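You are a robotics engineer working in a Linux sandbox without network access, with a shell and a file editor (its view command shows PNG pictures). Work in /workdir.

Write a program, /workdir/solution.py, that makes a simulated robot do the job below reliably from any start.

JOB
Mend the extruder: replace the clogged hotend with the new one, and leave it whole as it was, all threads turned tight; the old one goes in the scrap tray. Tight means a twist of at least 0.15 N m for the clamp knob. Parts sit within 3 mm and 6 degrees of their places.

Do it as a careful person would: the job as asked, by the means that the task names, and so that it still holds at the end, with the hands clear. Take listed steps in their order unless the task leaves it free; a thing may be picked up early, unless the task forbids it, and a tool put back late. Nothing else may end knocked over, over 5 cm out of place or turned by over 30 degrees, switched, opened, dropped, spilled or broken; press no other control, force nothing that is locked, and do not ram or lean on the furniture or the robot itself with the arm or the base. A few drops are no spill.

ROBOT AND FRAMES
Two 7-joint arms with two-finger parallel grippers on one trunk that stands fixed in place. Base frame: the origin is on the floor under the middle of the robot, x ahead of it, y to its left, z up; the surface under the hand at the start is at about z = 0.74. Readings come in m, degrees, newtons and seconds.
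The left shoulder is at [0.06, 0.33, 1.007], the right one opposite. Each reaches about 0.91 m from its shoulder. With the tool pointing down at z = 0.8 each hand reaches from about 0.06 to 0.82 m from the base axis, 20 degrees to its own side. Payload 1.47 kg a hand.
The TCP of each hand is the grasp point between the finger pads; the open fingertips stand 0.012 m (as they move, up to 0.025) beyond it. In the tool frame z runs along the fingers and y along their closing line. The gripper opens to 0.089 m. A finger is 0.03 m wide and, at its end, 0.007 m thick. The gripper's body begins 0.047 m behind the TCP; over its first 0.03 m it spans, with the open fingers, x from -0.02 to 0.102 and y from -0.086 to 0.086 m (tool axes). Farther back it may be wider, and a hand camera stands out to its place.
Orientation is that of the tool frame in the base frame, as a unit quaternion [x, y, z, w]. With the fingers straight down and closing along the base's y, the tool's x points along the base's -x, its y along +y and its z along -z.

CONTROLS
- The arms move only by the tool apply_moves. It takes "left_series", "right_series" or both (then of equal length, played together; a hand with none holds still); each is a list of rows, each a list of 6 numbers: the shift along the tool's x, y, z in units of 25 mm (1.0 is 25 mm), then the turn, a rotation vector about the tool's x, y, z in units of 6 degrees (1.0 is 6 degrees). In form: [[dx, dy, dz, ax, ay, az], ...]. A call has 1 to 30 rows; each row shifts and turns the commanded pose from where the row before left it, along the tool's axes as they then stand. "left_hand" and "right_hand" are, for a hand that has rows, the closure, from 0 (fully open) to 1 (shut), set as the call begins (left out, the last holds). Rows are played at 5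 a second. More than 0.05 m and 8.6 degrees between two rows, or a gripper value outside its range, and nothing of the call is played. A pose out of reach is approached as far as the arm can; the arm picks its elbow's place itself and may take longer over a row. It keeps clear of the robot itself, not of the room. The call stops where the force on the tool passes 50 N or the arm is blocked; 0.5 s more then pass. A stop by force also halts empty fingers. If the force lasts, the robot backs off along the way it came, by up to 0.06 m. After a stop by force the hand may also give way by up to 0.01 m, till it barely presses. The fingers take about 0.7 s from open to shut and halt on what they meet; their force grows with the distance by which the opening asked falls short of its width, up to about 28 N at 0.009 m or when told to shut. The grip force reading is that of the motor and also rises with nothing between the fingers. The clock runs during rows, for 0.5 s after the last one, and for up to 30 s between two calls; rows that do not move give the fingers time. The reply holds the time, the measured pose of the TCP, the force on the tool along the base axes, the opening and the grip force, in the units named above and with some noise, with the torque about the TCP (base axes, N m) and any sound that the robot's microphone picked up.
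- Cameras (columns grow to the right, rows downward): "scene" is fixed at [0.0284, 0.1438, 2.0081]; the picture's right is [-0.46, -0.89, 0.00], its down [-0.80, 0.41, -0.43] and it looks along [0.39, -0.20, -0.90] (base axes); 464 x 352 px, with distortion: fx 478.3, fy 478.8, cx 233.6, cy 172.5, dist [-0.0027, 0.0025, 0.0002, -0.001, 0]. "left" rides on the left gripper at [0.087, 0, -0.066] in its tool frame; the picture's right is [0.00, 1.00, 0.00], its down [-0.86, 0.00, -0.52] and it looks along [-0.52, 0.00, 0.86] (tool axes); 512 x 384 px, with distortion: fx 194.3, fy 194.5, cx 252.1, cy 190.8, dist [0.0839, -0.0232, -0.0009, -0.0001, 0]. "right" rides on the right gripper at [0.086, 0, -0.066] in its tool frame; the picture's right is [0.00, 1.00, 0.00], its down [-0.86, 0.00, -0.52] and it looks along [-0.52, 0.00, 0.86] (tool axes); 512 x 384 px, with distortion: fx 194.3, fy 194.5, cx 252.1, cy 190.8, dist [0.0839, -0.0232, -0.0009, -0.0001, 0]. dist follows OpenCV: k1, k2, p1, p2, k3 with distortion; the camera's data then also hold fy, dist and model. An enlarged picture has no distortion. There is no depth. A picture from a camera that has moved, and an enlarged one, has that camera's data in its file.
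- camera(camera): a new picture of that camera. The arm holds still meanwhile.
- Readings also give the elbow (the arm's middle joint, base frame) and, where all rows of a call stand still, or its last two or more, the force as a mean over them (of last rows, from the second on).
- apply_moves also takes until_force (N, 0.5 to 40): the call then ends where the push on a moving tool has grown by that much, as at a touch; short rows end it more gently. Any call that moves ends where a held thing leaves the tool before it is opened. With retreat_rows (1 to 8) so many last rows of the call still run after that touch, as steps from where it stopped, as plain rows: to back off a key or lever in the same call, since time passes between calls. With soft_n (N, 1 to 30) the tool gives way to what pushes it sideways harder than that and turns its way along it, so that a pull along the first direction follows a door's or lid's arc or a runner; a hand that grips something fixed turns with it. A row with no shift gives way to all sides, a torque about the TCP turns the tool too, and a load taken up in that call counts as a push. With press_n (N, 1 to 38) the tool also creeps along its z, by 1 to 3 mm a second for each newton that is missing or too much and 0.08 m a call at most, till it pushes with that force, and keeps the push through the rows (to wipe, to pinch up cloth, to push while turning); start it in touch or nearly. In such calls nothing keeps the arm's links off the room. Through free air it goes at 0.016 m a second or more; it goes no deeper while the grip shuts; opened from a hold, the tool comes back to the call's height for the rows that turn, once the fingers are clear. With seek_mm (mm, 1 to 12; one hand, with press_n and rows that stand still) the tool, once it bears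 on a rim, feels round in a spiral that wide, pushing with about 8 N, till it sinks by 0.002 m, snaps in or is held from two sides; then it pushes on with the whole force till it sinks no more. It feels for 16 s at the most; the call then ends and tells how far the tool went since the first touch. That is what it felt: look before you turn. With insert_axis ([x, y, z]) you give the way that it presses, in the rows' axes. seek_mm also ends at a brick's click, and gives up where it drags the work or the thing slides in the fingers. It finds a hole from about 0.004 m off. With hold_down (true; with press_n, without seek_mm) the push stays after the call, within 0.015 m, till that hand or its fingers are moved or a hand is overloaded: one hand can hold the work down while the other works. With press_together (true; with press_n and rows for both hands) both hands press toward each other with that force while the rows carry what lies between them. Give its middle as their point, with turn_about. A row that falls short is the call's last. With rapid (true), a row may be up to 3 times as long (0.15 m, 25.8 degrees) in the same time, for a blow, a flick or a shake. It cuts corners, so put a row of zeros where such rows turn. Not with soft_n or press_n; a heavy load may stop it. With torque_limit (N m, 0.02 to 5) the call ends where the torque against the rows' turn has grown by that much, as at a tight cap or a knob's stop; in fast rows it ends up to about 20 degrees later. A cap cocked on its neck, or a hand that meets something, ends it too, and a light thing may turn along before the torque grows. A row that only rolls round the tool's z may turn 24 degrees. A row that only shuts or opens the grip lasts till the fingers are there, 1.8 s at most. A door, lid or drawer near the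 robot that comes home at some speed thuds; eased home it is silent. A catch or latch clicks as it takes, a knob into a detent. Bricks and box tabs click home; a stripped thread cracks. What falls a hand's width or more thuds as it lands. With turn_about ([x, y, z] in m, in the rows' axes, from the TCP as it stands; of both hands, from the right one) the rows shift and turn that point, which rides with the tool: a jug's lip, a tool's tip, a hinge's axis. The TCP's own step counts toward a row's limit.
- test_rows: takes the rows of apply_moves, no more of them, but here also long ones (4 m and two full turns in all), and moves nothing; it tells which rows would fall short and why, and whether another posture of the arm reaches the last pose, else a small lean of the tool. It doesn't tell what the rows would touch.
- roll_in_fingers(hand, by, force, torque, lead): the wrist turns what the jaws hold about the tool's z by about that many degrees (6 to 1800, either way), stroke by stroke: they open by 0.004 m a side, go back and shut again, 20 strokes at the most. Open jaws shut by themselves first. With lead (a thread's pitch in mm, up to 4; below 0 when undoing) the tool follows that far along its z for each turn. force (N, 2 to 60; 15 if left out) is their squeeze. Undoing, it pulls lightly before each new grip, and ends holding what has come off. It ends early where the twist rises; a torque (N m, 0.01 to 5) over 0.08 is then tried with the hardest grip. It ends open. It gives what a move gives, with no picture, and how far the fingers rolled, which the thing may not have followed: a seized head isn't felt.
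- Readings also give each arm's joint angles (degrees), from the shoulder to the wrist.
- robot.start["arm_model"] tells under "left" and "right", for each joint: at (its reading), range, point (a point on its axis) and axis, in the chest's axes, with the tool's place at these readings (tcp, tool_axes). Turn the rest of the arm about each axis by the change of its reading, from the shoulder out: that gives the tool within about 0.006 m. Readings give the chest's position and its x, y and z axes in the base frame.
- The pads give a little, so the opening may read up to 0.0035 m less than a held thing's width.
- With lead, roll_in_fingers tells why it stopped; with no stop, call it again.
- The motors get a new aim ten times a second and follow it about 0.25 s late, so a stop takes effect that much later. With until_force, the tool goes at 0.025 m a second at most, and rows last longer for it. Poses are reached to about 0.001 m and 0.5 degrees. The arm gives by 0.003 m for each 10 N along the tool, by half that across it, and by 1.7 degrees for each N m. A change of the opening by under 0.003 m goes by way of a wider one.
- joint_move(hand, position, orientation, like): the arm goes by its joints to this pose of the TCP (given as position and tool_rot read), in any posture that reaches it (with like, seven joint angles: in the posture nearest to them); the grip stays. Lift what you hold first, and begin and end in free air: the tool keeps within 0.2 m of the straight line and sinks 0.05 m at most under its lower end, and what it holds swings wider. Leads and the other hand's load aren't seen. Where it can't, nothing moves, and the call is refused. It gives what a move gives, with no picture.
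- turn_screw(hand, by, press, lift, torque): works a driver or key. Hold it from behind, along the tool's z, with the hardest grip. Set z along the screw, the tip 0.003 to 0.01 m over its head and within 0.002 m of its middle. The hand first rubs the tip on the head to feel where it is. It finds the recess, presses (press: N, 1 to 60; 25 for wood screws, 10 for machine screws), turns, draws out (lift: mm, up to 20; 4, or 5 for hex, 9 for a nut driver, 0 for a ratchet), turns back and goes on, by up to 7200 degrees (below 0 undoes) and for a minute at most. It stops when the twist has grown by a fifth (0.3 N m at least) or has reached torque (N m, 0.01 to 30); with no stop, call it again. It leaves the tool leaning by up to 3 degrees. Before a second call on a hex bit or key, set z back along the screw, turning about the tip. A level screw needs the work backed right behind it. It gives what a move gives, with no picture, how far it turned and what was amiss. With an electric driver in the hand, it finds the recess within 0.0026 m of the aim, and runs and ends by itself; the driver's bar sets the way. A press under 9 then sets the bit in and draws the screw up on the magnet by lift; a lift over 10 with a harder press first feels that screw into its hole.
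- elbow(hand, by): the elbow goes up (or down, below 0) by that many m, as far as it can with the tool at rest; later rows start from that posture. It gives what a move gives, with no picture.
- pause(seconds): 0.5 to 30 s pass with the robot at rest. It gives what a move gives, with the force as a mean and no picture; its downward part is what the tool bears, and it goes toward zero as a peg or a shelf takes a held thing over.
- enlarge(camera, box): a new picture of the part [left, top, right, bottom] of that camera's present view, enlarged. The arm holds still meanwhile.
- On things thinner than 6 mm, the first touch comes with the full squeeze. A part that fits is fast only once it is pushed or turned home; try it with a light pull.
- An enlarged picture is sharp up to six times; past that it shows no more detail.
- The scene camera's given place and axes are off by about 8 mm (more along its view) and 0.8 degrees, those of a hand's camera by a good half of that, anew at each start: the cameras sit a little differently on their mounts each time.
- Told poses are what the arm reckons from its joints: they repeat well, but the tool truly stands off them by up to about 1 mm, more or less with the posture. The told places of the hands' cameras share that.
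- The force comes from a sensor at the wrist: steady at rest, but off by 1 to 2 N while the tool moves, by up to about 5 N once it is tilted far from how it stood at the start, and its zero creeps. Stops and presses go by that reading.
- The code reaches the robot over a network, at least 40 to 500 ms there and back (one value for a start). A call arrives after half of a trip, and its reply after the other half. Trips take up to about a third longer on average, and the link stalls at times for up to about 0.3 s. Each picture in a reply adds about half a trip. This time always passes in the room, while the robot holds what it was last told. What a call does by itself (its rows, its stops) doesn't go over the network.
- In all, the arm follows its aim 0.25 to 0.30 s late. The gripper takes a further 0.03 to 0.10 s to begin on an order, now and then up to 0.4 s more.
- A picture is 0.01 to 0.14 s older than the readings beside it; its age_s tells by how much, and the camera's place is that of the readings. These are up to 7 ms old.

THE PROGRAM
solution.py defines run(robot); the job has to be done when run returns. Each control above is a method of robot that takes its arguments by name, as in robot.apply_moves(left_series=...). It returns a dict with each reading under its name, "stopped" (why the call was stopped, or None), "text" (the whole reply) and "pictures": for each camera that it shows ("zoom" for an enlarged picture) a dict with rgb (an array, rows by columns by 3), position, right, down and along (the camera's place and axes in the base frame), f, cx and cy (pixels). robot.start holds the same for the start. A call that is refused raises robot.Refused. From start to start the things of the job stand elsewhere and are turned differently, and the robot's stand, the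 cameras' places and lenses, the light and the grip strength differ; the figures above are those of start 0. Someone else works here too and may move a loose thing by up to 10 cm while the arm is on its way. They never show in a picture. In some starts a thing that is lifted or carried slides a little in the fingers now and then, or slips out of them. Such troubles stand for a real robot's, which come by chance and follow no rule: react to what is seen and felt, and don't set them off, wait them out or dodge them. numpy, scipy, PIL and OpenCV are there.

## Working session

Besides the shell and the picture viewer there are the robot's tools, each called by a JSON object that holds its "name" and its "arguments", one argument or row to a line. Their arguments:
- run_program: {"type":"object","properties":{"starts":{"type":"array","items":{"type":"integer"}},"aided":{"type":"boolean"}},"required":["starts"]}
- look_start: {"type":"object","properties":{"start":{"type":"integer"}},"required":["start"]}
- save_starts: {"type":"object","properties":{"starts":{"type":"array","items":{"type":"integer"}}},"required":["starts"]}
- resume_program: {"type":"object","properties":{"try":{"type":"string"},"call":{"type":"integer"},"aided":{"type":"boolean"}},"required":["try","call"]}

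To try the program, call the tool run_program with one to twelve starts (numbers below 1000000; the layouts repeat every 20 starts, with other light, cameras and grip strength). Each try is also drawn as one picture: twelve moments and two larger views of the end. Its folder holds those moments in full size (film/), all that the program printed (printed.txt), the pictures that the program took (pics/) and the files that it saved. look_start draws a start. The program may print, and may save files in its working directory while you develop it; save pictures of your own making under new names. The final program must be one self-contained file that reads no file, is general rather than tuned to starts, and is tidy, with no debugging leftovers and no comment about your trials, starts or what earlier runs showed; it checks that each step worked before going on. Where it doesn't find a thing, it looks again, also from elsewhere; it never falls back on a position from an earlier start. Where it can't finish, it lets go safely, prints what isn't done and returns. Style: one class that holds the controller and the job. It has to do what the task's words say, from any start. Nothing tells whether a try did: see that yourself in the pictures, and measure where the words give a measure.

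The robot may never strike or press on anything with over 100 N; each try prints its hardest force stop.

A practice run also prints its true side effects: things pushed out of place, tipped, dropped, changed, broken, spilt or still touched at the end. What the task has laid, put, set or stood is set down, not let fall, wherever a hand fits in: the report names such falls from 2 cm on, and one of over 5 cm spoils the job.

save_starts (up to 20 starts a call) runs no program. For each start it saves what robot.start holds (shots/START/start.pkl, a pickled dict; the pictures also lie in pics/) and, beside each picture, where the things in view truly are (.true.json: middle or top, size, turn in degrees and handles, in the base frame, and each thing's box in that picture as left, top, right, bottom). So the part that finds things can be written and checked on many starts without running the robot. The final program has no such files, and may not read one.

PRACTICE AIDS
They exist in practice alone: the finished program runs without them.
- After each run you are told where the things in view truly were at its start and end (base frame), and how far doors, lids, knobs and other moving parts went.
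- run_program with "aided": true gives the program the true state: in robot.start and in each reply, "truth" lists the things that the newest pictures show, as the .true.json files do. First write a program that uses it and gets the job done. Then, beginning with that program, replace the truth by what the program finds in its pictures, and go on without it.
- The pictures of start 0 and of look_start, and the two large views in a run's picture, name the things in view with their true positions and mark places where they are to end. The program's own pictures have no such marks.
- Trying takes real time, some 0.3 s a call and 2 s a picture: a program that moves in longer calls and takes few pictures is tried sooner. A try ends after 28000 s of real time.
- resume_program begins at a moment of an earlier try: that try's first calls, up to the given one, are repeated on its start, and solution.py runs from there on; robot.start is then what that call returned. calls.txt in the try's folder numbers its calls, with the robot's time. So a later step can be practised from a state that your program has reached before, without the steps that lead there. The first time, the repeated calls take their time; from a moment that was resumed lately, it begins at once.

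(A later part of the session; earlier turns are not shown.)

{"name": "run_program", "arguments": {
  "starts": [51,52,53,54,55,56,57,58,59,60,61,62],
  "aided": true
}}

```text
start 51: the program ran to its end; ended at 679 s after 264 calls; force stops 0; side effects: none; picture: runs/016_start51/film.png
truly, at the start (base frame, m): extruder body middle [0.593, -0.252, 0.761], turned -7.0 degrees; new hotend middle [0.688, -0.23, 0.751], turned 89.0 degrees; hotend clamp middle [0.591, -0.265, 0.765], turned -7.0 degrees; fan shroud middle [0.589, -0.286, 0.766], turned -7.0 degrees; clamp knob middle [0.563, -0.261, 0.787], turned -7.0 degrees; clamp knob middle [0.62, -0.268, 0.787], turned -7.0 degrees; clogged hotend middle [0.588, -0.292, 0.759], turned -7.0 degrees; scrap top [0.606, -0.014, 0.744], turned 125.0 degrees; plug-in relay middle [0.566, 0.175, 0.764], turned -90.0 degrees; scrap tray middle [0.606, -0.014, 0.754], turned 125.0 degrees; blade fuse middle [0.566, 0.22, 0.759], turned -90.0 degrees; terminal plug middle [0.614, 0.194, 0.759], turned -90.0 degrees; blade fuse middle [0.566, 0.265, 0.759], turned -90.0 degrees; parts stand middle [0.59, 0.22, 0.748], turned -90.0 degrees; terminal plug middle [0.614, 0.246, 0.759], turned -90.0 degrees
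truly, at the end (base frame, m): extruder body middle [0.593, -0.251, 0.761], turned -7.0 degrees; new hotend middle [0.587, -0.291, 0.759], turned -8.0 degrees; hotend clamp middle [0.592, -0.264, 0.765], turned -7.0 degrees; fan shroud middle [0.589, -0.285, 0.766], turned -7.0 degrees; clamp knob middle [0.563, -0.26, 0.787], turned 110.0 degrees; clamp knob middle [0.62, -0.267, 0.787], turned -79.0 degrees; clogged hotend middle [0.608, -0.018, 0.755], turned 33.0 degrees; scrap top [0.606, -0.014, 0.744], turned 125.0 degrees; leaflet middle [0.881, -0.286, 0.873], turned -80.0 degrees; scrap tray middle [0.606, -0.014, 0.754], turned 125.0 degrees; blade fuse middle [0.566, 0.265, 0.759], turned -90.0 degrees; blade fuse middle [0.566, 0.22, 0.759], turned -90.0 degrees; stepper driver middle [0.568, 0.622, 0.756], turned -96.0 degrees; terminal plug middle [0.614, 0.246, 0.759], turned -90.0 degrees; plug-in relay middle [0.566, 0.175, 0.764], turned -90.0 degrees; parts stand middle [0.59, 0.22, 0.748], turned -90.0 degrees
The left knob bears a twist of 0.21 N m.
The right knob bears a twist of 0.20 N m.
The extruder is mended, and the old hotend lies in the scrap tray.

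start 52: the program ran to its end; ended at 662 s after 292 calls; force stops 0; side effects: none; picture: runs/016_start52/film.png
truly, at the start (base frame, m): extruder body middle [0.651, -0.197, 0.761], turned -73.0 degrees; new hotend middle [0.522, -0.132, 0.751], turned 174.0 degrees; hotend clamp middle [0.639, -0.201, 0.765], turned -73.0 degrees; fan shroud middle [0.619, -0.208, 0.766], turned -73.0 degrees; clamp knob middle [0.631, -0.173, 0.787], turned -73.0 degrees; clamp knob middle [0.648, -0.229, 0.787], turned -73.0 degrees; clogged hotend middle [0.613, -0.209, 0.759], turned -73.0 degrees; scrap top [0.625, 0.08, 0.744], turned -90.0 degrees; scrap tray middle [0.625, 0.08, 0.754], turned -90.0 degrees; plug-in relay middle [0.616, 0.225, 0.764], turned -90.0 degrees; blade fuse middle [0.616, 0.27, 0.759], turned -90.0 degrees
truly, at the end (base frame, m): extruder body middle [0.651, -0.197, 0.761], turned -72.0 degrees; new hotend middle [0.613, -0.208, 0.759], turned -73.0 degrees; hotend clamp middle [0.64, -0.201, 0.765], turned -72.0 degrees; fan shroud middle [0.619, -0.207, 0.766], turned -72.0 degrees; clamp knob middle [0.63, -0.173, 0.787], turned 119.0 degrees; clamp knob middle [0.648, -0.228, 0.787], turned -110.0 degrees; clogged hotend middle [0.623, 0.083, 0.755], turned -158.0 degrees; scrap top [0.625, 0.08, 0.744], turned -90.0 degrees; scrap tray middle [0.625, 0.08, 0.754], turned -90.0 degrees; leaflet middle [0.963, -0.064, 0.873], turned -89.0 degrees; blade fuse middle [0.616, 0.315, 0.759], turned -90.0 degrees; blade fuse middle [0.616, 0.27, 0.759], turned -90.0 degrees; plug-in relay middle [0.616, 0.225, 0.764], turned -90.0 degrees; terminal plug middle [0.664, 0.296, 0.759], turned -90.0 degrees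; parts stand middle [0.64, 0.27, 0.748], turned -90.0 degrees
The left knob bears a twist of 0.20 N m.
The right knob bears a twist of 0.20 N m.
The extruder is mended, and the old hotend lies in the scrap tray.

start 53: the program ran to its end; ended at 677 s after 287 calls; force stops 0; side effects: none; picture: runs/016_start53/film.png
truly, at the start (base frame, m): extruder body middle [0.701, -0.084, 0.761], turned -74.0 degrees; new hotend middle [0.513, -0.061, 0.751], turned 150.0 degrees; hotend clamp middle [0.689, -0.087, 0.765], turned -74.0 degrees; fan shroud middle [0.669, -0.093, 0.766], turned -74.0 degrees; clamp knob middle [0.681, -0.059, 0.787], turned -74.0 degrees; clamp knob middle [0.697, -0.115, 0.787], turned -74.0 degrees; clogged hotend middle [0.663, -0.095, 0.759], turned -74.0 degrees; scrap top [0.625, 0.18, 0.744], turned -90.0 degrees; scrap tray middle [0.625, 0.18, 0.754], turned -90.0 degrees; plug-in relay middle [0.616, 0.325, 0.764], turned -90.0 degrees; blade fuse middle [0.616, 0.37, 0.759], turned -90.0 degrees; terminal plug middle [0.664, 0.344, 0.759], turned -90.0 degrees; parts stand middle [0.64, 0.37, 0.748], turned -90.0 degrees; blade fuse middle [0.616, 0.415, 0.759], turned -90.0 degrees; terminal plug middle [0.664, 0.396, 0.759], turned -90.0 degrees
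truly, at the end (base frame, m): extruder body middle [0.702, -0.082, 0.761], turned -75.0 degrees; new hotend middle [0.663, -0.092, 0.759], turned -75.0 degrees; hotend clamp middle [0.689, -0.086, 0.765], turned -74.0 degrees; fan shroud middle [0.669, -0.092, 0.766], turned -74.0 degrees; clamp knob middle [0.682, -0.057, 0.787], turned 136.0 degrees; clamp knob middle [0.697, -0.113, 0.787], turned -124.0 degrees; clogged hotend middle [0.623, 0.178, 0.755], turned -40.0 degrees; scrap top [0.625, 0.18, 0.744], turned -90.0 degrees; leaflet middle [0.914, -0.156, 0.873], turned -91.0 degrees; scrap tray middle [0.625, 0.18, 0.754], turned -90.0 degrees; blade fuse middle [0.616, 0.415, 0.759], turned -90.0 degrees; blade fuse middle [0.616, 0.37, 0.759], turned -90.0 degrees; plug-in relay middle [0.616, 0.325, 0.764], turned -90.0 degrees; parts stand middle [0.64, 0.37, 0.748], turned -90.0 degrees; terminal plug middle [0.664, 0.396, 0.759], turned -90.0 degrees; terminal plug middle [0.664, 0.344, 0.759], turned -90.0 degrees
SLID shroud True [ 0 -1  3  0 -2  1] (call 179)
SLID shroud True [ 0 -1  3  0 -2  0] (call 181)
The left knob bears a twist of 0.22 N m.
The right knob bears a twist of 0.20 N m.
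The extruder is mended, and the old hotend lies in the scrap tray.

start 54: the program ran to its end; ended at 704 s after 266 calls; force stops 0; side effects: none; picture: runs/016_start54/film.png
truly, at the start (base frame, m): extruder body middle [0.575, -0.043, 0.761], turned -85.0 degrees; new hotend middle [0.554, 0.046, 0.751], turned -99.0 degrees; hotend clamp middle [0.562, -0.044, 0.765], turned -85.0 degrees; fan shroud middle [0.541, -0.046, 0.766], turned -85.0 degrees; clamp knob middle [0.56, -0.015, 0.787], turned -85.0 degrees; clamp knob middle [0.565, -0.073, 0.787], turned -85.0 degrees; clogged hotend middle [0.535, -0.047, 0.759], turned -85.0 degrees; scrap top [0.471, 0.152, 0.744], turned -99.0 degrees; scrap tray middle [0.471, 0.152, 0.754], turned -99.0 degrees; plug-in relay middle [0.516, 0.325, 0.764], turned -90.0 degrees; terminal plug middle [0.564, 0.344, 0.759], turned -90.0 degrees; blade fuse middle [0.516, 0.37, 0.759], turned -90.0 degrees; parts stand middle [0.54, 0.37, 0.748], turned -90.0 degrees; terminal plug middle [0.564, 0.396, 0.759], turned -90.0 degrees; blade fuse middle [0.516, 0.415, 0.759], turned -90.0 degrees; thumb nut middle [0.661, 0.34, 0.751], turned 90.0 degrees
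truly, at the end (base frame, m): extruder body middle [0.574, -0.043, 0.761], turned -85.0 degrees; new hotend middle [0.534, -0.046, 0.759], turned -85.0 degrees; hotend clamp middle [0.562, -0.043, 0.765], turned -85.0 degrees; fan shroud middle [0.541, -0.045, 0.766], turned -85.0 degrees; clamp knob middle [0.559, -0.015, 0.787], turned 150.0 degrees; clamp knob middle [0.564, -0.073, 0.787], turned -137.0 degrees; clogged hotend middle [0.468, 0.152, 0.755], turned -66.0 degrees; scrap top [0.471, 0.152, 0.744], turned -99.0 degrees; scrap tray middle [0.471, 0.152, 0.754], turned -99.0 degrees; leaflet middle [0.808, 0.018, 0.873], turned -98.0 degrees; blade fuse middle [0.516, 0.415, 0.759], turned -90.0 degrees; blade fuse middle [0.516, 0.37, 0.759], turned -90.0 degrees; plug-in relay middle [0.516, 0.325, 0.764], turned -90.0 degrees; terminal plug middle [0.564, 0.396, 0.759], turned -90.0 degrees; parts stand middle [0.54, 0.37, 0.748], turned -90.0 degrees; terminal plug middle [0.564, 0.344, 0.759], turned -90.0 degrees
The left knob bears a twist of 0.21 N m.
The right knob bears a twist of 0.20 N m.
The extruder is mended, and the old hotend lies in the scrap tray.

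start 55: the program ran to its end; ended at 616 s after 262 calls; force stops 0; side effects: none; picture: runs/016_start55/film.png
truly, at the start (base frame, m): extruder body middle [0.623, -0.129, 0.761], turned -60.0 degrees; new hotend middle [0.481, -0.12, 0.751], turned -175.0 degrees; hotend clamp middle [0.612, -0.136, 0.765], turned -60.0 degrees; fan shroud middle [0.593, -0.147, 0.766], turned -60.0 degrees; clamp knob middle [0.597, -0.111, 0.787], turned -60.0 degrees; clamp knob middle [0.626, -0.161, 0.787], turned -60.0 degrees; clogged hotend middle [0.588, -0.149, 0.759], turned -60.0 degrees; scrap top [0.511, 0.08, 0.744], turned -158.0 degrees; scrap tray middle [0.511, 0.08, 0.754], turned -158.0 degrees; plug-in relay middle [0.516, 0.275, 0.764], turned -90.0 degrees; terminal plug middle [0.564, 0.294, 0.759], turned -90.0 degrees; blade fuse middle [0.516, 0.32, 0.759], turned -90.0 degrees; parts stand middle [0.54, 0.32, 0.748], turned -90.0 degrees; terminal plug middle [0.564, 0.346, 0.759], turned -90.0 degrees; blade fuse middle [0.516, 0.365, 0.759], turned -90.0 degrees; thumb nut middle [0.661, 0.29, 0.751], turned 90.0 degrees
truly, at the end (base frame, m): extruder body middle [0.622, -0.129, 0.761], turned -60.0 degrees; new hotend middle [0.587, -0.149, 0.759], turned -60.0 degrees; hotend clamp middle [0.611, -0.136, 0.765], turned -59.0 degrees; fan shroud middle [0.593, -0.147, 0.766], turned -59.0 degrees; clamp knob middle [0.597, -0.11, 0.787], turned 152.0 degrees; clamp knob middle [0.626, -0.161, 0.787], turned -134.0 degrees; clogged hotend middle [0.506, 0.074, 0.755], turned -25.0 degrees; scrap top [0.511, 0.08, 0.744], turned -158.0 degrees; leaflet middle [0.831, -0.142, 0.873], turned -81.0 degrees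; scrap tray middle [0.511, 0.08, 0.754], turned -158.0 degrees; blade fuse middle [0.516, 0.365, 0.759], turned -90.0 degrees; blade fuse middle [0.516, 0.32, 0.759], turned -90.0 degrees; plug-in relay middle [0.516, 0.275, 0.764], turned -90.0 degrees; terminal plug middle [0.564, 0.346, 0.759], turned -90.0 degrees; parts stand middle [0.54, 0.32, 0.748], turned -90.0 degrees; terminal plug middle [0.564, 0.294, 0.759], turned -90.0 degrees
The left knob bears a twist of 0.20 N m.
The right knob bears a twist of 0.20 N m.
The extruder is mended, and the old hotend lies in the scrap tray.

start 56: the program ran to its end; ended at 611 s after 279 calls; force stops 0; side effects: none; picture: runs/016_start56/film.png
truly, at the start (base frame, m): extruder body middle [0.547, -0.111, 0.761], turned -126.0 degrees; new hotend middle [0.644, 0.045, 0.751], turned 68.0 degrees; hotend clamp middle [0.537, -0.104, 0.765], turned -126.0 degrees; fan shroud middle [0.52, -0.091, 0.766], turned -126.0 degrees; clamp knob middle [0.554, -0.08, 0.787], turned -126.0 degrees; clamp knob middle [0.52, -0.128, 0.787], turned -126.0 degrees; clogged hotend middle [0.515, -0.088, 0.759], turned -126.0 degrees; scrap top [0.519, 0.15, 0.744], turned 171.0 degrees; scrap tray middle [0.519, 0.15, 0.754], turned 171.0 degrees; plug-in relay middle [0.566, 0.325, 0.764], turned -90.0 degrees; blade fuse middle [0.566, 0.37, 0.759], turned -90.0 degrees; terminal plug middle [0.614, 0.344, 0.759], turned -90.0 degrees; parts stand middle [0.59, 0.37, 0.748], turned -90.0 degrees; blade fuse middle [0.566, 0.415, 0.759], turned -90.0 degrees; terminal plug middle [0.614, 0.396, 0.759], turned -90.0 degrees; thumb nut middle [0.711, 0.34, 0.751], turned 90.0 degrees
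truly, at the end (base frame, m): extruder body middle [0.548, -0.11, 0.761], turned -127.0 degrees; new hotend middle [0.517, -0.086, 0.759], turned -128.0 degrees; hotend clamp middle [0.538, -0.104, 0.765], turned -127.0 degrees; fan shroud middle [0.521, -0.091, 0.766], turned -127.0 degrees; clamp knob middle [0.555, -0.08, 0.787], turned 154.0 degrees; clamp knob middle [0.521, -0.126, 0.787], turned 164.0 degrees; clogged hotend middle [0.519, 0.154, 0.755], turned -103.0 degrees; scrap top [0.519, 0.15, 0.744], turned 171.0 degrees; scrap tray middle [0.519, 0.15, 0.754], turned 171.0 degrees; blade fuse middle [0.566, 0.415, 0.759], turned -90.0 degrees; blade fuse middle [0.566, 0.37, 0.759], turned -90.0 degrees; plug-in relay middle [0.566, 0.325, 0.764], turned -90.0 degrees; terminal plug middle [0.614, 0.396, 0.759], turned -90.0 degrees; parts stand middle [0.59, 0.37, 0.748], turned -90.0 degrees; terminal plug middle [0.614, 0.344, 0.759], turned -90.0 degrees; leaflet middle [0.913, -0.021, 0.873], turned -90.0 degrees
SLID shroud True [ 1 -1  4  0 -4  1] (call 168)
SLID shroud True [ 1 -1  8  0 -3  1] (call 170)
The left knob bears a twist of 0.21 N m.
The right knob bears a twist of 0.22 N m.
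The extruder is mended, and the old hotend lies in the scrap tray.

start 57: the program ran to its end; ended at 783 s after 286 calls; force stops 0; side effects: none; picture: runs/016_start57/film.png
truly, at the start (base frame, m): extruder body middle [0.52, -0.202, 0.761], turned -75.0 degrees; new hotend middle [0.617, -0.08, 0.751], turned 89.0 degrees; hotend clamp middle [0.508, -0.205, 0.765], turned -75.0 degrees; fan shroud middle [0.487, -0.211, 0.766], turned -75.0 degrees; clamp knob middle [0.5, -0.177, 0.787], turned -75.0 degrees; clamp knob middle [0.515, -0.233, 0.787], turned -75.0 degrees; clogged hotend middle [0.481, -0.212, 0.759], turned -75.0 degrees; scrap top [0.563, 0.03, 0.744], turned 152.0 degrees; scrap tray middle [0.563, 0.03, 0.754], turned 152.0 degrees; leaflet middle [0.774, -0.119, 0.873], turned -92.0 degrees; plug-in relay middle [0.516, 0.325, 0.764], turned -90.0 degrees
truly, at the end (base frame, m): extruder body middle [0.52, -0.201, 0.761], turned -76.0 degrees; new hotend middle [0.482, -0.21, 0.759], turned -76.0 degrees; hotend clamp middle [0.509, -0.204, 0.765], turned -75.0 degrees; fan shroud middle [0.488, -0.209, 0.766], turned -75.0 degrees; clamp knob middle [0.501, -0.176, 0.787], turned 132.0 degrees; clamp knob middle [0.515, -0.232, 0.787], turned -167.0 degrees; clogged hotend middle [0.56, 0.027, 0.755], turned -59.0 degrees; scrap top [0.563, 0.03, 0.744], turned 152.0 degrees; scrap tray middle [0.563, 0.03, 0.754], turned 152.0 degrees; leaflet middle [0.774, -0.119, 0.873], turned -92.0 degrees; blade fuse middle [0.516, 0.415, 0.759], turned -90.0 degrees; blade fuse middle [0.516, 0.37, 0.759], turned -90.0 degrees; plug-in relay middle [0.516, 0.325, 0.764], turned -90.0 degrees; terminal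 plug middle [0.564, 0.396, 0.759], turned -90.0 degrees; parts stand middle [0.54, 0.37, 0.748], turned -90.0 degrees; terminal plug middle [0.564, 0.344, 0.759], turned -90.0 degrees
The left knob bears a twist of 0.21 N m.
The right knob bears a twist of 0.21 N m.
The extruder is mended, and the old hotend lies in the scrap tray.

start 58: the program ran to its end; ended at 611 s after 262 calls; force stops 0; side effects: none; picture: runs/016_start58/film.png
truly, at the start (base frame, m): extruder body middle [0.693, -0.18, 0.761], turned -49.0 degrees; new hotend middle [0.709, -0.043, 0.751], turned 3.0 degrees; hotend clamp middle [0.683, -0.188, 0.765], turned -49.0 degrees; fan shroud middle [0.667, -0.202, 0.766], turned -49.0 degrees; clamp knob middle [0.664, -0.166, 0.787], turned -49.0 degrees; clamp knob middle [0.702, -0.21, 0.787], turned -49.0 degrees; clogged hotend middle [0.663, -0.206, 0.759], turned -49.0 degrees; scrap top [0.515, -0.19, 0.744], turned -19.0 degrees; plug-in relay middle [0.566, 0.175, 0.764], turned -90.0 degrees; blade fuse middle [0.566, 0.22, 0.759], turned -90.0 degrees; terminal plug middle [0.614, 0.194, 0.759], turned -90.0 degrees; blade fuse middle [0.566, 0.265, 0.759], turned -90.0 degrees; parts stand middle [0.59, 0.22, 0.748], turned -90.0 degrees; terminal plug middle [0.614, 0.246, 0.759], turned -90.0 degrees; thumb nut middle [0.711, 0.19, 0.751], turned 90.0 degrees; scrap tray middle [0.515, -0.19, 0.754], turned -19.0 degrees
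truly, at the end (base frame, m): extruder body middle [0.692, -0.178, 0.761], turned -49.0 degrees; new hotend middle [0.662, -0.203, 0.759], turned -49.0 degrees; hotend clamp middle [0.683, -0.186, 0.765], turned -49.0 degrees; fan shroud middle [0.667, -0.2, 0.766], turned -49.0 degrees; clamp knob middle [0.664, -0.164, 0.787], turned 136.0 degrees; clamp knob middle [0.702, -0.208, 0.787], turned -101.0 degrees; clogged hotend middle [0.517, -0.193, 0.755], turned -45.0 degrees; scrap top [0.515, -0.19, 0.744], turned -19.0 degrees; scrap tray middle [0.515, -0.19, 0.754], turned -19.0 degrees; leaflet middle [0.898, -0.264, 0.873], turned -84.0 degrees; blade fuse middle [0.566, 0.265, 0.759], turned -90.0 degrees; blade fuse middle [0.566, 0.22, 0.759], turned -90.0 degrees; plug-in relay middle [0.566, 0.175, 0.764], turned -90.0 degrees; thumb nut middle [0.711, 0.19, 0.751], turned 90.0 degrees; terminal plug middle [0.614, 0.194, 0.759], turned -90.0 degrees; terminal plug middle [0.614, 0.246, 0.759], turned -90.0 degrees
The left knob bears a twist of 0.20 N m.
The right knob bears a twist of 0.20 N m.
The extruder is mended, and the old hotend lies in the scrap tray.

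start 59: the program ran to its end; ended at 666 s after 265 calls; force stops 0; side effects: none; picture: runs/016_start59/film.png
truly, at the start (base frame, m): extruder body middle [0.603, -0.282, 0.761], turned -114.0 degrees; new hotend middle [0.522, -0.146, 0.751], turned -143.0 degrees; hotend clamp middle [0.591, -0.277, 0.765], turned -114.0 degrees; fan shroud middle [0.572, -0.268, 0.766], turned -114.0 degrees; clamp knob middle [0.603, -0.251, 0.787], turned -114.0 degrees; clamp knob middle [0.58, -0.304, 0.787], turned -114.0 degrees; clogged hotend middle [0.566, -0.266, 0.759], turned -114.0 degrees; scrap top [0.524, 0.014, 0.744], turned 97.0 degrees; scrap tray middle [0.524, 0.014, 0.754], turned 97.0 degrees; plug-in relay middle [0.516, 0.175, 0.764], turned -90.0 degrees; terminal plug middle [0.564, 0.194, 0.759], turned -90.0 degrees; blade fuse middle [0.516, 0.22, 0.759], turned -90.0 degrees; parts stand middle [0.54, 0.22, 0.748], turned -90.0 degrees; terminal plug middle [0.564, 0.246, 0.759], turned -90.0 degrees; blade fuse middle [0.516, 0.265, 0.759], turned -90.0 degrees; thumb nut middle [0.661, 0.19, 0.751], turned 90.0 degrees
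truly, at the end (base frame, m): extruder body middle [0.603, -0.281, 0.761], turned -115.0 degrees; new hotend middle [0.567, -0.264, 0.759], turned -115.0 degrees; hotend clamp middle [0.592, -0.276, 0.765], turned -114.0 degrees; fan shroud middle [0.572, -0.268, 0.766], turned -114.0 degrees; clamp knob middle [0.604, -0.25, 0.787], turned 136.0 degrees; clamp knob middle [0.58, -0.302, 0.787], turned -167.0 degrees; clogged hotend middle [0.526, 0.009, 0.755], turned -78.0 degrees; scrap top [0.524, 0.014, 0.744], turned 97.0 degrees; leaflet middle [0.803, -0.175, 0.873], turned -93.0 degrees; scrap tray middle [0.524, 0.014, 0.754], turned 97.0 degrees; blade fuse middle [0.516, 0.265, 0.759], turned -90.0 degrees; blade fuse middle [0.516, 0.22, 0.759], turned -90.0 degrees; terminal plug middle [0.564, 0.246, 0.759], turned -90.0 degrees; plug-in relay middle [0.516, 0.175, 0.764], turned -90.0 degrees; parts stand middle [0.54, 0.22, 0.748], turned -90.0 degrees; terminal plug middle [0.564, 0.194, 0.759], turned -90.0 degrees
FIND right shroud (after call 155)
The left knob bears a twist of 0.20 N m.
The right knob bears a twist of 0.20 N m.
The extruder is mended, and the old hotend lies in the scrap tray.

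start 60: the program ran to its end; ended at 621 s after 275 calls; force stops 0; side effects: none; picture: runs/016_start60/film.png
truly, at the start (base frame, m): extruder body middle [0.459, -0.135, 0.761], turned -122.0 degrees; new hotend middle [0.489, -0.011, 0.751], turned 155.0 degrees; hotend clamp middle [0.448, -0.129, 0.765], turned -122.0 degrees; fan shroud middle [0.43, -0.117, 0.766], turned -122.0 degrees; clamp knob middle [0.463, -0.104, 0.787], turned -122.0 degrees; clamp knob middle [0.433, -0.153, 0.787], turned -122.0 degrees; clogged hotend middle [0.425, -0.114, 0.759], turned -122.0 degrees; scrap top [0.525, 0.13, 0.744], turned -90.0 degrees; scrap tray middle [0.525, 0.13, 0.754], turned -90.0 degrees; plug-in relay middle [0.516, 0.275, 0.764], turned -90.0 degrees; blade fuse middle [0.516, 0.32, 0.759], turned -90.0 degrees; leaflet middle [0.78, -0.218, 0.873], turned -87.0 degrees; terminal plug middle [0.564, 0.294, 0.759], turned -90.0 degrees; parts stand middle [0.54, 0.32, 0.748], turned -90.0 degrees; blade fuse middle [0.516, 0.365, 0.759], turned -90.0 degrees; terminal plug middle [0.564, 0.346, 0.759], turned -90.0 degrees
truly, at the end (base frame, m): extruder body middle [0.459, -0.134, 0.761], turned -123.0 degrees; new hotend middle [0.426, -0.112, 0.759], turned -123.0 degrees; hotend clamp middle [0.449, -0.128, 0.765], turned -123.0 degrees; fan shroud middle [0.431, -0.116, 0.766], turned -122.0 degrees; clamp knob middle [0.464, -0.103, 0.787], turned 134.0 degrees; clamp knob middle [0.433, -0.152, 0.787], turned -140.0 degrees; clogged hotend middle [0.526, 0.134, 0.755], turned -144.0 degrees; scrap top [0.525, 0.13, 0.744], turned -90.0 degrees; scrap tray middle [0.525, 0.13, 0.754], turned -90.0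 degrees; blade fuse middle [0.516, 0.365, 0.759], turned -90.0 degrees; blade fuse middle [0.516, 0.32, 0.759], turned -90.0 degrees; plug-in relay middle [0.516, 0.275, 0.764], turned -90.0 degrees; terminal plug middle [0.564, 0.346, 0.759], turned -90.0 degrees; parts stand middle [0.54, 0.32, 0.748], turned -90.0 degrees; leaflet middle [0.78, -0.218, 0.873], turned -87.0 degrees; terminal plug middle [0.564, 0.294, 0.759], turned -90.0 degrees
The left knob bears a twist of 0.20 N m.
The right knob bears a twist of 0.20 N m.
The extruder is mended, and the old hotend lies in the scrap tray.

start 61: the program ran to its end; ended at 569 s after 258 calls; force stops 0; side effects: none; picture: runs/016_start61/film.png
truly, at the start (base frame, m): extruder body middle [0.633, -0.284, 0.761], turned -160.0 degrees; new hotend middle [0.562, -0.152, 0.751], turned -151.0 degrees; hotend clamp middle [0.629, -0.272, 0.765], turned -160.0 degrees; fan shroud middle [0.622, -0.252, 0.766], turned -160.0 degrees; clamp knob middle [0.656, -0.262, 0.787], turned -160.0 degrees; clamp knob middle [0.602, -0.282, 0.787], turned -160.0 degrees; clogged hotend middle [0.62, -0.246, 0.759], turned -160.0 degrees; scrap top [0.575, 0.03, 0.744], turned -90.0 degrees; plug-in relay middle [0.566, 0.175, 0.764], turned -90.0 degrees; scrap tray middle [0.575, 0.03, 0.754], turned -90.0 degrees; blade fuse middle [0.566, 0.22, 0.759], turned -90.0 degrees; terminal plug middle [0.614, 0.194, 0.759], turned -90.0 degrees; parts stand middle [0.59, 0.22, 0.748], turned -90.0 degrees; blade fuse middle [0.566, 0.265, 0.759], turned -90.0 degrees; terminal plug middle [0.614, 0.246, 0.759], turned -90.0 degrees; thumb nut middle [0.711, 0.19, 0.751], turned 90.0 degrees
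truly, at the end (base frame, m): extruder body middle [0.634, -0.283, 0.761], turned -161.0 degrees; new hotend middle [0.621, -0.246, 0.759], turned -161.0 degrees; hotend clamp middle [0.63, -0.272, 0.765], turned -160.0 degrees; fan shroud middle [0.622, -0.252, 0.766], turned -160.0 degrees; clamp knob middle [0.657, -0.262, 0.787], turned 150.0 degrees; clamp knob middle [0.602, -0.281, 0.787], turned -173.0 degrees; clogged hotend middle [0.573, 0.033, 0.755], turned -152.0 degrees; scrap top [0.575, 0.03, 0.744], turned -90.0 degrees; leaflet middle [0.887, -0.151, 0.873], turned -84.0 degrees; scrap tray middle [0.575, 0.03, 0.754], turned -90.0 degrees; blade fuse middle [0.566, 0.265, 0.759], turned -90.0 degrees; blade fuse middle [0.566, 0.22, 0.759], turned -90.0 degrees; terminal plug middle [0.614, 0.246, 0.759], turned -90.0 degrees; plug-in relay middle [0.566, 0.175, 0.764], turned -90.0 degrees; parts stand middle [0.59, 0.22, 0.748], turned -90.0 degrees
SLID old hotend True [-1 -1 11  0  0 -1] (call 113)
FIND right left knob (after call 163)
The left knob bears a twist of 0.20 N m.
The right knob bears a twist of 0.20 N m.
The extruder is mended, and the old hotend lies in the scrap tray.

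start 62: the program ran to its end; ended at 615 s after 259 calls; force stops 0; side effects: none; picture: runs/016_start62/film.png
truly, at the start (base frame, m): extruder body middle [0.657, -0.17, 0.761], turned -97.0 degrees; new hotend middle [0.633, -0.023, 0.751], turned 54.0 degrees; hotend clamp middle [0.644, -0.169, 0.765], turned -97.0 degrees; fan shroud middle [0.623, -0.166, 0.766], turned -97.0 degrees; clamp knob middle [0.648, -0.14, 0.787], turned -97.0 degrees; clamp knob middle [0.641, -0.197, 0.787], turned -97.0 degrees; clogged hotend middle [0.617, -0.165, 0.759], turned -97.0 degrees; scrap top [0.575, 0.13, 0.744], turned -90.0 degrees; scrap tray middle [0.575, 0.13, 0.754], turned -90.0 degrees; plug-in relay middle [0.566, 0.275, 0.764], turned -90.0 degrees; terminal plug middle [0.614, 0.294, 0.759], turned -90.0 degrees; blade fuse middle [0.566, 0.32, 0.759], turned -90.0 degrees; parts stand middle [0.59, 0.32, 0.748], turned -90.0 degrees; blade fuse middle [0.566, 0.365, 0.759], turned -90.0 degrees; terminal plug middle [0.614, 0.346, 0.759], turned -90.0 degrees; thumb nut middle [0.711, 0.29, 0.751], turned 90.0 degrees
truly, at the end (base frame, m): extruder body middle [0.657, -0.17, 0.761], turned -97.0 degrees; new hotend middle [0.617, -0.165, 0.759], turned -98.0 degrees; hotend clamp middle [0.645, -0.169, 0.765], turned -97.0 degrees; fan shroud middle [0.623, -0.166, 0.766], turned -97.0 degrees; clamp knob middle [0.648, -0.14, 0.787], turned 142.0 degrees; clamp knob middle [0.641, -0.197, 0.787], turned -164.0 degrees; clogged hotend middle [0.577, 0.132, 0.755], turned -153.0 degrees; scrap top [0.575, 0.13, 0.744], turned -90.0 degrees; leaflet middle [0.877, -0.053, 0.873], turned -77.0 degrees; scrap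 tray middle [0.575, 0.13, 0.754], turned -90.0 degrees; blade fuse middle [0.566, 0.365, 0.759], turned -90.0 degrees; blade fuse middle [0.566, 0.32, 0.759], turned -90.0 degrees; plug-in relay middle [0.566, 0.275, 0.764], turned -90.0 degrees; terminal plug middle [0.614, 0.346, 0.759], turned -90.0 degrees; parts stand middle [0.59, 0.32, 0.748], turned -90.0 degrees; terminal plug middle [0.614, 0.294, 0.759], turned -90.0 degrees
The left knob bears a twist of 0.21 N m.
The right knob bears a twist of 0.20 N m.
The extruder is mended, and the old hotend lies in the scrap tray.
```

```bash
cd /workdir; ls; wc -l dev/p*.py; cat dev/build.sh
```

```text
__pycache__
dev
keep
pics
runs
shots
solution.py
start0
truth20.txt
  238 dev/p1_model.py
  352 dev/p2_vision.py
  244 dev/p3_motion.py
  431 dev/p4_job.py
   98 dev/proto.py
 1363 total
#!/bin/bash
# build.sh [final | dev [extra files]]
cd /workdir/dev
if [ "$1" = final ]; then cat p1_model.py p2_vision.py p3_motion.py p4_job.py > ../solution.py
else shift; cat p1_model.py p2_vision.py p3_motion.py p4_job.py debug.py "$@" > ../solution.py; fi
python3 -m py_compile ../solution.py && wc -l ../solution.py
```

```bash
cd /workdir/dev; cat p1_model.py
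```

```text
"""Swap the extruder's clogged hotend for the new one.

The knobs, the fan shroud and the clamp come off and are set aside, the old hotend goes in the scrap tray,
and everything goes back together round the new one. Things are found by fitting simple solid models to
the hand cameras' pictures. Poses are 4 x 4 matrices in metres; the models are drawn in millimetres.
"""
from types import SimpleNamespace as Record

import cv2
import numpy as np
from numpy.linalg import inv, norm
from scipy import ndimage
from scipy.optimize import least_squares
from scipy.spatial.transform import Rotation

MM = 0.001
DEG = np.pi / 180
TABLE = 0.74
SHOULDER = {"left": np.array([0.06, 0.33]), "right": np.array([0.06, -0.33])}
REACH = 0.70                # from the shoulder, with the fingers pointing down
WRIST = 0.23                # behind the TCP; leaning the hand out lengthens the reach by way of this
ROLL = (15, 303)            # the hand's yaw against the arm's bearing that the last joint allows
SWING = 0.0004              # how far the right elbow swings out for each degree of that roll
HOVER = TABLE + 0.098       # a height of the TCP at which the fingers pass over everything on the mat
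SLIDE = 16 * MM             # left free under a carried part, which may slide down in the fingers
LEAN = 0.45                 # the leaflet behind the work stands back by this much of the height
ROW = np.array([25 * MM] * 3 + [6 * DEG] * 3)
UNITS = np.array([MM] * 3 + [DEG] * 3)
GIVE = 0.55 * MM            # of the arm and the pads along the tool, for each newton
WIDEST = 0.0888             # the fingers' full opening
FIRM = 12 * MM              # the fingers squeeze hardest when asked to shut this much more than they can
THREAD = 5.2 * MM           # how far a knob rises on its stud before it is free
TIGHT = 0.15                # N m that a knob has to bear
BEAR = 14                   # N on a knob: enough to keep the extruder from turning along, yet the fingers hold
FIN = 3.2                   # mm from one of the hotend's fins to the next
CELL, MAP_CORNER, MAP_SIZE = 0.005, np.array([0.1, -0.9]), (190, 300)

# Each material's usual tone (red against blue, green against both, lightness) and its spread.
MATERIALS = {
    "mat": ((-0.33, 0.00, 2.78), (0.06, 0.035, 0.22)),
    "teal": ((-0.49, 0.25, 2.65), (0.14, 0.075, 0.28)),
    "orange": ((0.80, 0.03, 2.72), (0.20, 0.08, 0.32)),
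    "yellow": ((0.88, 0.36, 2.97), (0.24, 0.11, 0.25)),
    "red": ((0.68, -0.38, 2.72), (0.24, 0.10, 0.30)),
    "black": ((-0.07, 0.00, 2.30), (0.09, 0.05, 0.28)),
    "steel": ((-0.05, -0.01, 3.10), (0.09, 0.04, 0.32)),
    "grey": ((-0.02, -0.01, 2.80), (0.13, 0.05, 0.50)),
    "tarnish": ((0.13, -0.02, 2.85), (0.10, 0.06, 0.28)),
    "shade": ((-0.05, 0.00, 2.55), (0.14, 0.06, 0.38)),
    "burnt": ((0.30, -0.03, 2.25), (0.28, 0.08, 0.30)),
    "hole": ((0.90, 0.10, 2.25), (0.40, 0.30, 0.30)),
    "hand": ((-0.05, 0.00, 2.20), (0.10, 0.05, 0.30)),
}
MATERIAL = {name: i for i, name in enumerate(MATERIALS)}
TONES, SPREADS = np.array(list(MATERIALS.values()), np.float32).transpose(1, 0, 2)
TO_TONE = np.array([[0.707, 0, -0.707], [-0.408, 0.816, -0.408], [0.2, 0.2, 0.2]], np.float32)
MAT_RGB = np.array([70, 92, 120])
CELLS = np.indices(MAP_SIZE).reshape(2, -1).T * CELL + MAP_CORNER
GRIPPER = MM * np.array([(x, y * side, -47) for x, y in ((105, 30), (30, 86), (-25, 86)) for side in (-1, 1)])


def pose(place=(0, 0, 0), turn=(0, 0, 0)):
    """A pose from a place and a rotation vector or matrix."""
    T = np.eye(4)
    T[:3, :3] = turn if np.ndim(turn) == 2 else Rotation.from_rotvec(turn).as_matrix()
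    T[:3, 3] = place
    return T


def offset(T):
    """The six numbers of a pose: its place and its rotation vector."""
    return np.r_[T[:3, 3], Rotation.from_matrix(T[:3, :3]).as_rotvec()]


def apply(T, points):
    return np.asarray(points) @ T[:3, :3].T + T[:3, 3]


def raised(T, by):
    return pose((0, 0, by)) @ T


def turned(T, point, turn):
    """The pose T, turned about a point."""
    return pose(point, turn) @ pose(-point) @ T


def between(a, b):
    """The least turn that takes one direction to another."""
    return Rotation.align_vectors([b], [a])[0].as_matrix()


def spin(degrees):
    return pose(turn=(0, 0, degrees * DEG))


def downward(place, yaw):
    """The tool with its fingers straight down; at yaw 0 its camera is on the robot's side."""
    return pose(place) @ spin(yaw) @ np.diag([-1.0, 1, -1, 1])


def heading(T):
    """The tool's yaw in degrees."""
    return np.degrees(np.arctan2(-T[1, 0], -T[0, 0]))


def bearing(hand, place):
    x, y = place[:2] - SHOULDER[hand]
    return np.degrees(np.arctan2(y, x))


def roll(hand, T):
    return (heading(T) - bearing(hand, T[:3, 3])) % 360


def inward(elbow, T):
    """How far the right elbow stands inward of the upright plane through the shoulder and the tool."""
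    return apply(spin(-bearing("right", T[:3, 3])), np.subtract(elbow, (*SHOULDER["right"], 0)))[1]


def wrapped(degrees):
    return (degrees + 180) % 360 - 180


def fingertip(gap):
    """How far the fingertips stand beyond the TCP at this opening."""
    return np.sqrt(0.055 ** 2 - (gap / 2 - 0.009) ** 2) - 0.0296


def box(x, y, z, material, ends=None, cut=0):
    """An upright box, with its four upright edges cut off by `cut`."""
    (a, b), (c, d) = sorted(x), sorted(y)
    outline = [(a + cut, c), (b - cut, c), (b, c + cut), (b, d - cut), (b - cut, d), (a + cut, d), (a, d - cut),
               (a, c + cut)]
    return np.array(outline if cut else outline[::2], float), z, material, ends or material, False


def disc(x, y, radius, z, material):
    """An upright cylinder."""
    angle = np.arange(20) * np.pi / 10
    return np.c_[np.cos(angle), np.sin(angle)] * radius * 1.008 + (x, y), z, material, material, True


def model(solids, frame=np.eye(4)):
    """Convex solids as the planes of their faces and points along their edges."""
    planes, materials, first, samples = [], [], [], []
    for outline, (low, high), side, ends, smooth in solids:
        k, n = len(planes), len(outline)
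        first.append(k)
        materials += [MATERIAL[side]] * n + [MATERIAL[ends]] * 2
        for i, (p, q) in enumerate(zip(outline, np.roll(outline, -1, axis=0))):
            out = np.array([q[1] - p[1], p[0] - q[0]]) / norm(q - p)
            planes.append((*out, 0, out @ p))
            edges = [((*p, high), (*q, high), n + 1, False)]
            if high - low > 1:
                edges += [((*p, low), (*q, low), n, False), ((*p, low), (*p, high), (i - 1) % n, smooth)]
            for a, b, other, outline_only in edges:
                along = np.subtract(b, a)
                count = max(1, round(norm(along) / 1.5))
                samples += [(*(a + along * (j + 0.5) / count), *along / norm(along), k + i, k + other, outline_only)
                            for j in range(count)]
        planes += [(0, 0, -1, -low), (0, 0, 1, high)]
    planes, samples = np.array(planes, float), np.array(samples)
    normals, points = planes[:, :3] @ frame[:3, :3].T, apply(frame, samples[:, :3] * MM)
    middle = (points.min(0) + points.max(0)) / 2
    return Record(normals=normals, depths=planes[:, 3] * MM + normals @ frame[:3, 3], materials=np.array(materials),
                  first=first, solid=np.searchsorted(first, np.arange(len(planes)), "right") - 1,
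                  points=points, tangents=samples[:, 3:6] @ frame[:3, :3].T,
                  faces=samples[:, 6:8].astype(int), outline_only=samples[:, 8] > 0, middle=middle,
                  radius=norm(points - middle, axis=1).max() + MM, rough=None)


def hotend(metal, sock):
    """The hotend, and with it a rough model without fins, which a fit cannot get one fin wrong."""
    frame = pose((0, 0, 19 * MM), np.array([[0, 0, 1], [1, 0, 0], [0, 1, 0]]))
    solids = [disc(0, 0, 8, (3, 6.5), metal), disc(0, 0, 6, (-3, 3), metal), disc(0, 0, 8, (-7, -3), metal),
              disc(0, 0, 4.8, (-36, -7), "shade"), disc(0, 0, 1.9, (-42, -36), "steel"),
              disc(0, 0, 8, (-55, -41.5), sock)]
    fins = [box((-11, 11), (-11, 11), (-9.85 - FIN * i, -8.3 - FIN * i), metal, "shade") for i in range(9)]
    rough = [(outline, z, *[sock if side == sock else "grey"] * 2, smooth) for outline, z, side, _, smooth in solids]
    shape = model(solids + fins, frame)
    shape.rough = model(rough + [box((-11, 11), (-11, 11), (-35.45, -8.3), "grey")], frame)
    return shape


def fingers(gap):
    """The fingers in the tool's frame, drawn generously: all that they may hide."""
    inner, tip = gap / 2 / MM, fingertip(gap) / MM
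    return model([solid for s in (-1, 1) for solid in (
        box((-16.5, 16.5), (s * (inner - 0.8), s * (inner + 8.5)), (tip - 60, tip + 1.5), "hand"),
        box((-16.5, 16.5), (s * inner, s * (inner + 15)), (tip - 60, tip - 16), "hand"),
        box((-22, 22), (s * (inner - 2), s * 90), (-70, tip - 42), "hand"))])


def part(shape, colour, patch, grip=None, width=0, opening=0, seat=0, turns=360):
    """`colour` marks the part out, in a patch of about so many mm2. It is gripped along its y, `width` wide,
    with the fingertips at `grip` (x, z). It looks the same when turned by `turns` degrees."""
    hold = grip and downward((grip[0] * MM, 0, grip[1] * MM + fingertip(width * MM)), 180)
    mark = shape.points[(shape.materials[shape.faces] == MATERIAL[colour]).any(1)].mean(0)
    return Record(shape=shape, colour=MATERIAL[colour], patch=patch * MM ** 2, mark=mark, hold=hold, width=width * MM,
                  opening=min(opening * MM, WIDEST), seat=pose((0, seat * MM, 0)), turns=turns)


# All of the extruder's parts are drawn where they sit in it: the origin is on the table midway between
# the studs, and x points to the motor.
BODY = model([box((-39, 63.7), (-39.9, 39.9), (0.3, 8), "teal"), box((8, 20), (-8, 8), (8, 29), "teal"),
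              box((20, 62), (-21, 21), (8.4, 14), "steel", cut=3.5),
              box((20.1, 61.9), (-20.9, 20.9), (14, 28.5), "black", cut=4.5),
              box((20, 62), (-21, 21), (28.5, 35), "steel", cut=3.5),
              *(box((-6, 6), (9 * s, 39.9 * s), (8, 19), "teal") for s in (-1, 1)),
              *(disc(0, 29 * s, 2.5, (19, 42.2), "steel") for s in (-1, 1))])
CLAMP = model([box((-6, 6), (-9.3, 9.3), (27.6, 31), "orange"),
               *(box((-6, 6), (9.3 * s, 39.9 * s), (19.1, 31), "orange") for s in (-1, 1)),
               *(disc(0, 29 * s, 3.15, (31, 31.02), "hole") for s in (-1, 1))])
SHROUD = model([box((-6.75, 6.75), (-39.9, 39.9), (31.2, 36), "black"), box((-50.1, -6), (-23, 23), (31, 34), "black"),
                box((-48.4, -8.6), (-20, 20), (34, 44), "black"), disc(-28.5, 0, 8.55, (44, 44.1), "steel"),
                *(box((-50.1, -7), (19.8 * s, 23 * s), (8, 31), "black") for s in (-1, 1)),
                *(disc(x, y, 2.2, (44, 44.7), "steel") for x in (-12.5, -44.5) for y in (-16, 16))])
KNOB = model([disc(0, 0, 6.4, (36, 46.8), "yellow"), disc(0, 0, 11.75, (46.8, 56.4), "yellow"),
              disc(0, 0, 10.85, (56.4, 57.8), "yellow"), disc(0, 0, 2.85, (57.8, 57.82), "hole")])
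TRAY = model([box((-65, 65), (-55, 55), (0, 4), "red", cut=4),
              *(box((62 * s, 65 * s), (-51, 51), (4, 28), "red") for s in (-1, 1)),
              *(box((-61, 61), (52 * s, 55 * s), (4, 28), "red") for s in (-1, 1))])
PARTS = {
    "body": part(BODY, "teal", 3000, (-33, 23), 46, 62),
    "tray": part(TRAY, "red", 16000, turns=180),
    "old hotend": part(hotend("tarnish", "burnt"), "tarnish", 700, (-25.5, 14.8), 22, 36),
    "new hotend": part(hotend("steel", "red"), "red", 250, (-25.5, 14.8), 22, 36),
    "clamp": part(CLAMP, "orange", 1100, (0, 21), 80, 89, turns=180),
    "shroud": part(SHROUD, "black", 3000, (-28.5, 23), 46, 62),
    "left knob": part(KNOB, "yellow", 550, (0, 47.5), 23, 35, seat=29, turns=0),
    "right knob": part(KNOB, "yellow", 550, (0, 47.5), 23, 35, seat=-29, turns=0),
}
KNOBS = ("left knob", "right knob")
STEPS = ([(name, "aside") for name in (*KNOBS, "shroud", "clamp")] + [("old hotend", "tray")]
         + [(name, "seat") for name in ("new hotend", "clamp", "shroud", *KNOBS)])
GOALS = {"aside": "taken off", "tray": "put in the scrap tray", "seat": "fitted"}
```

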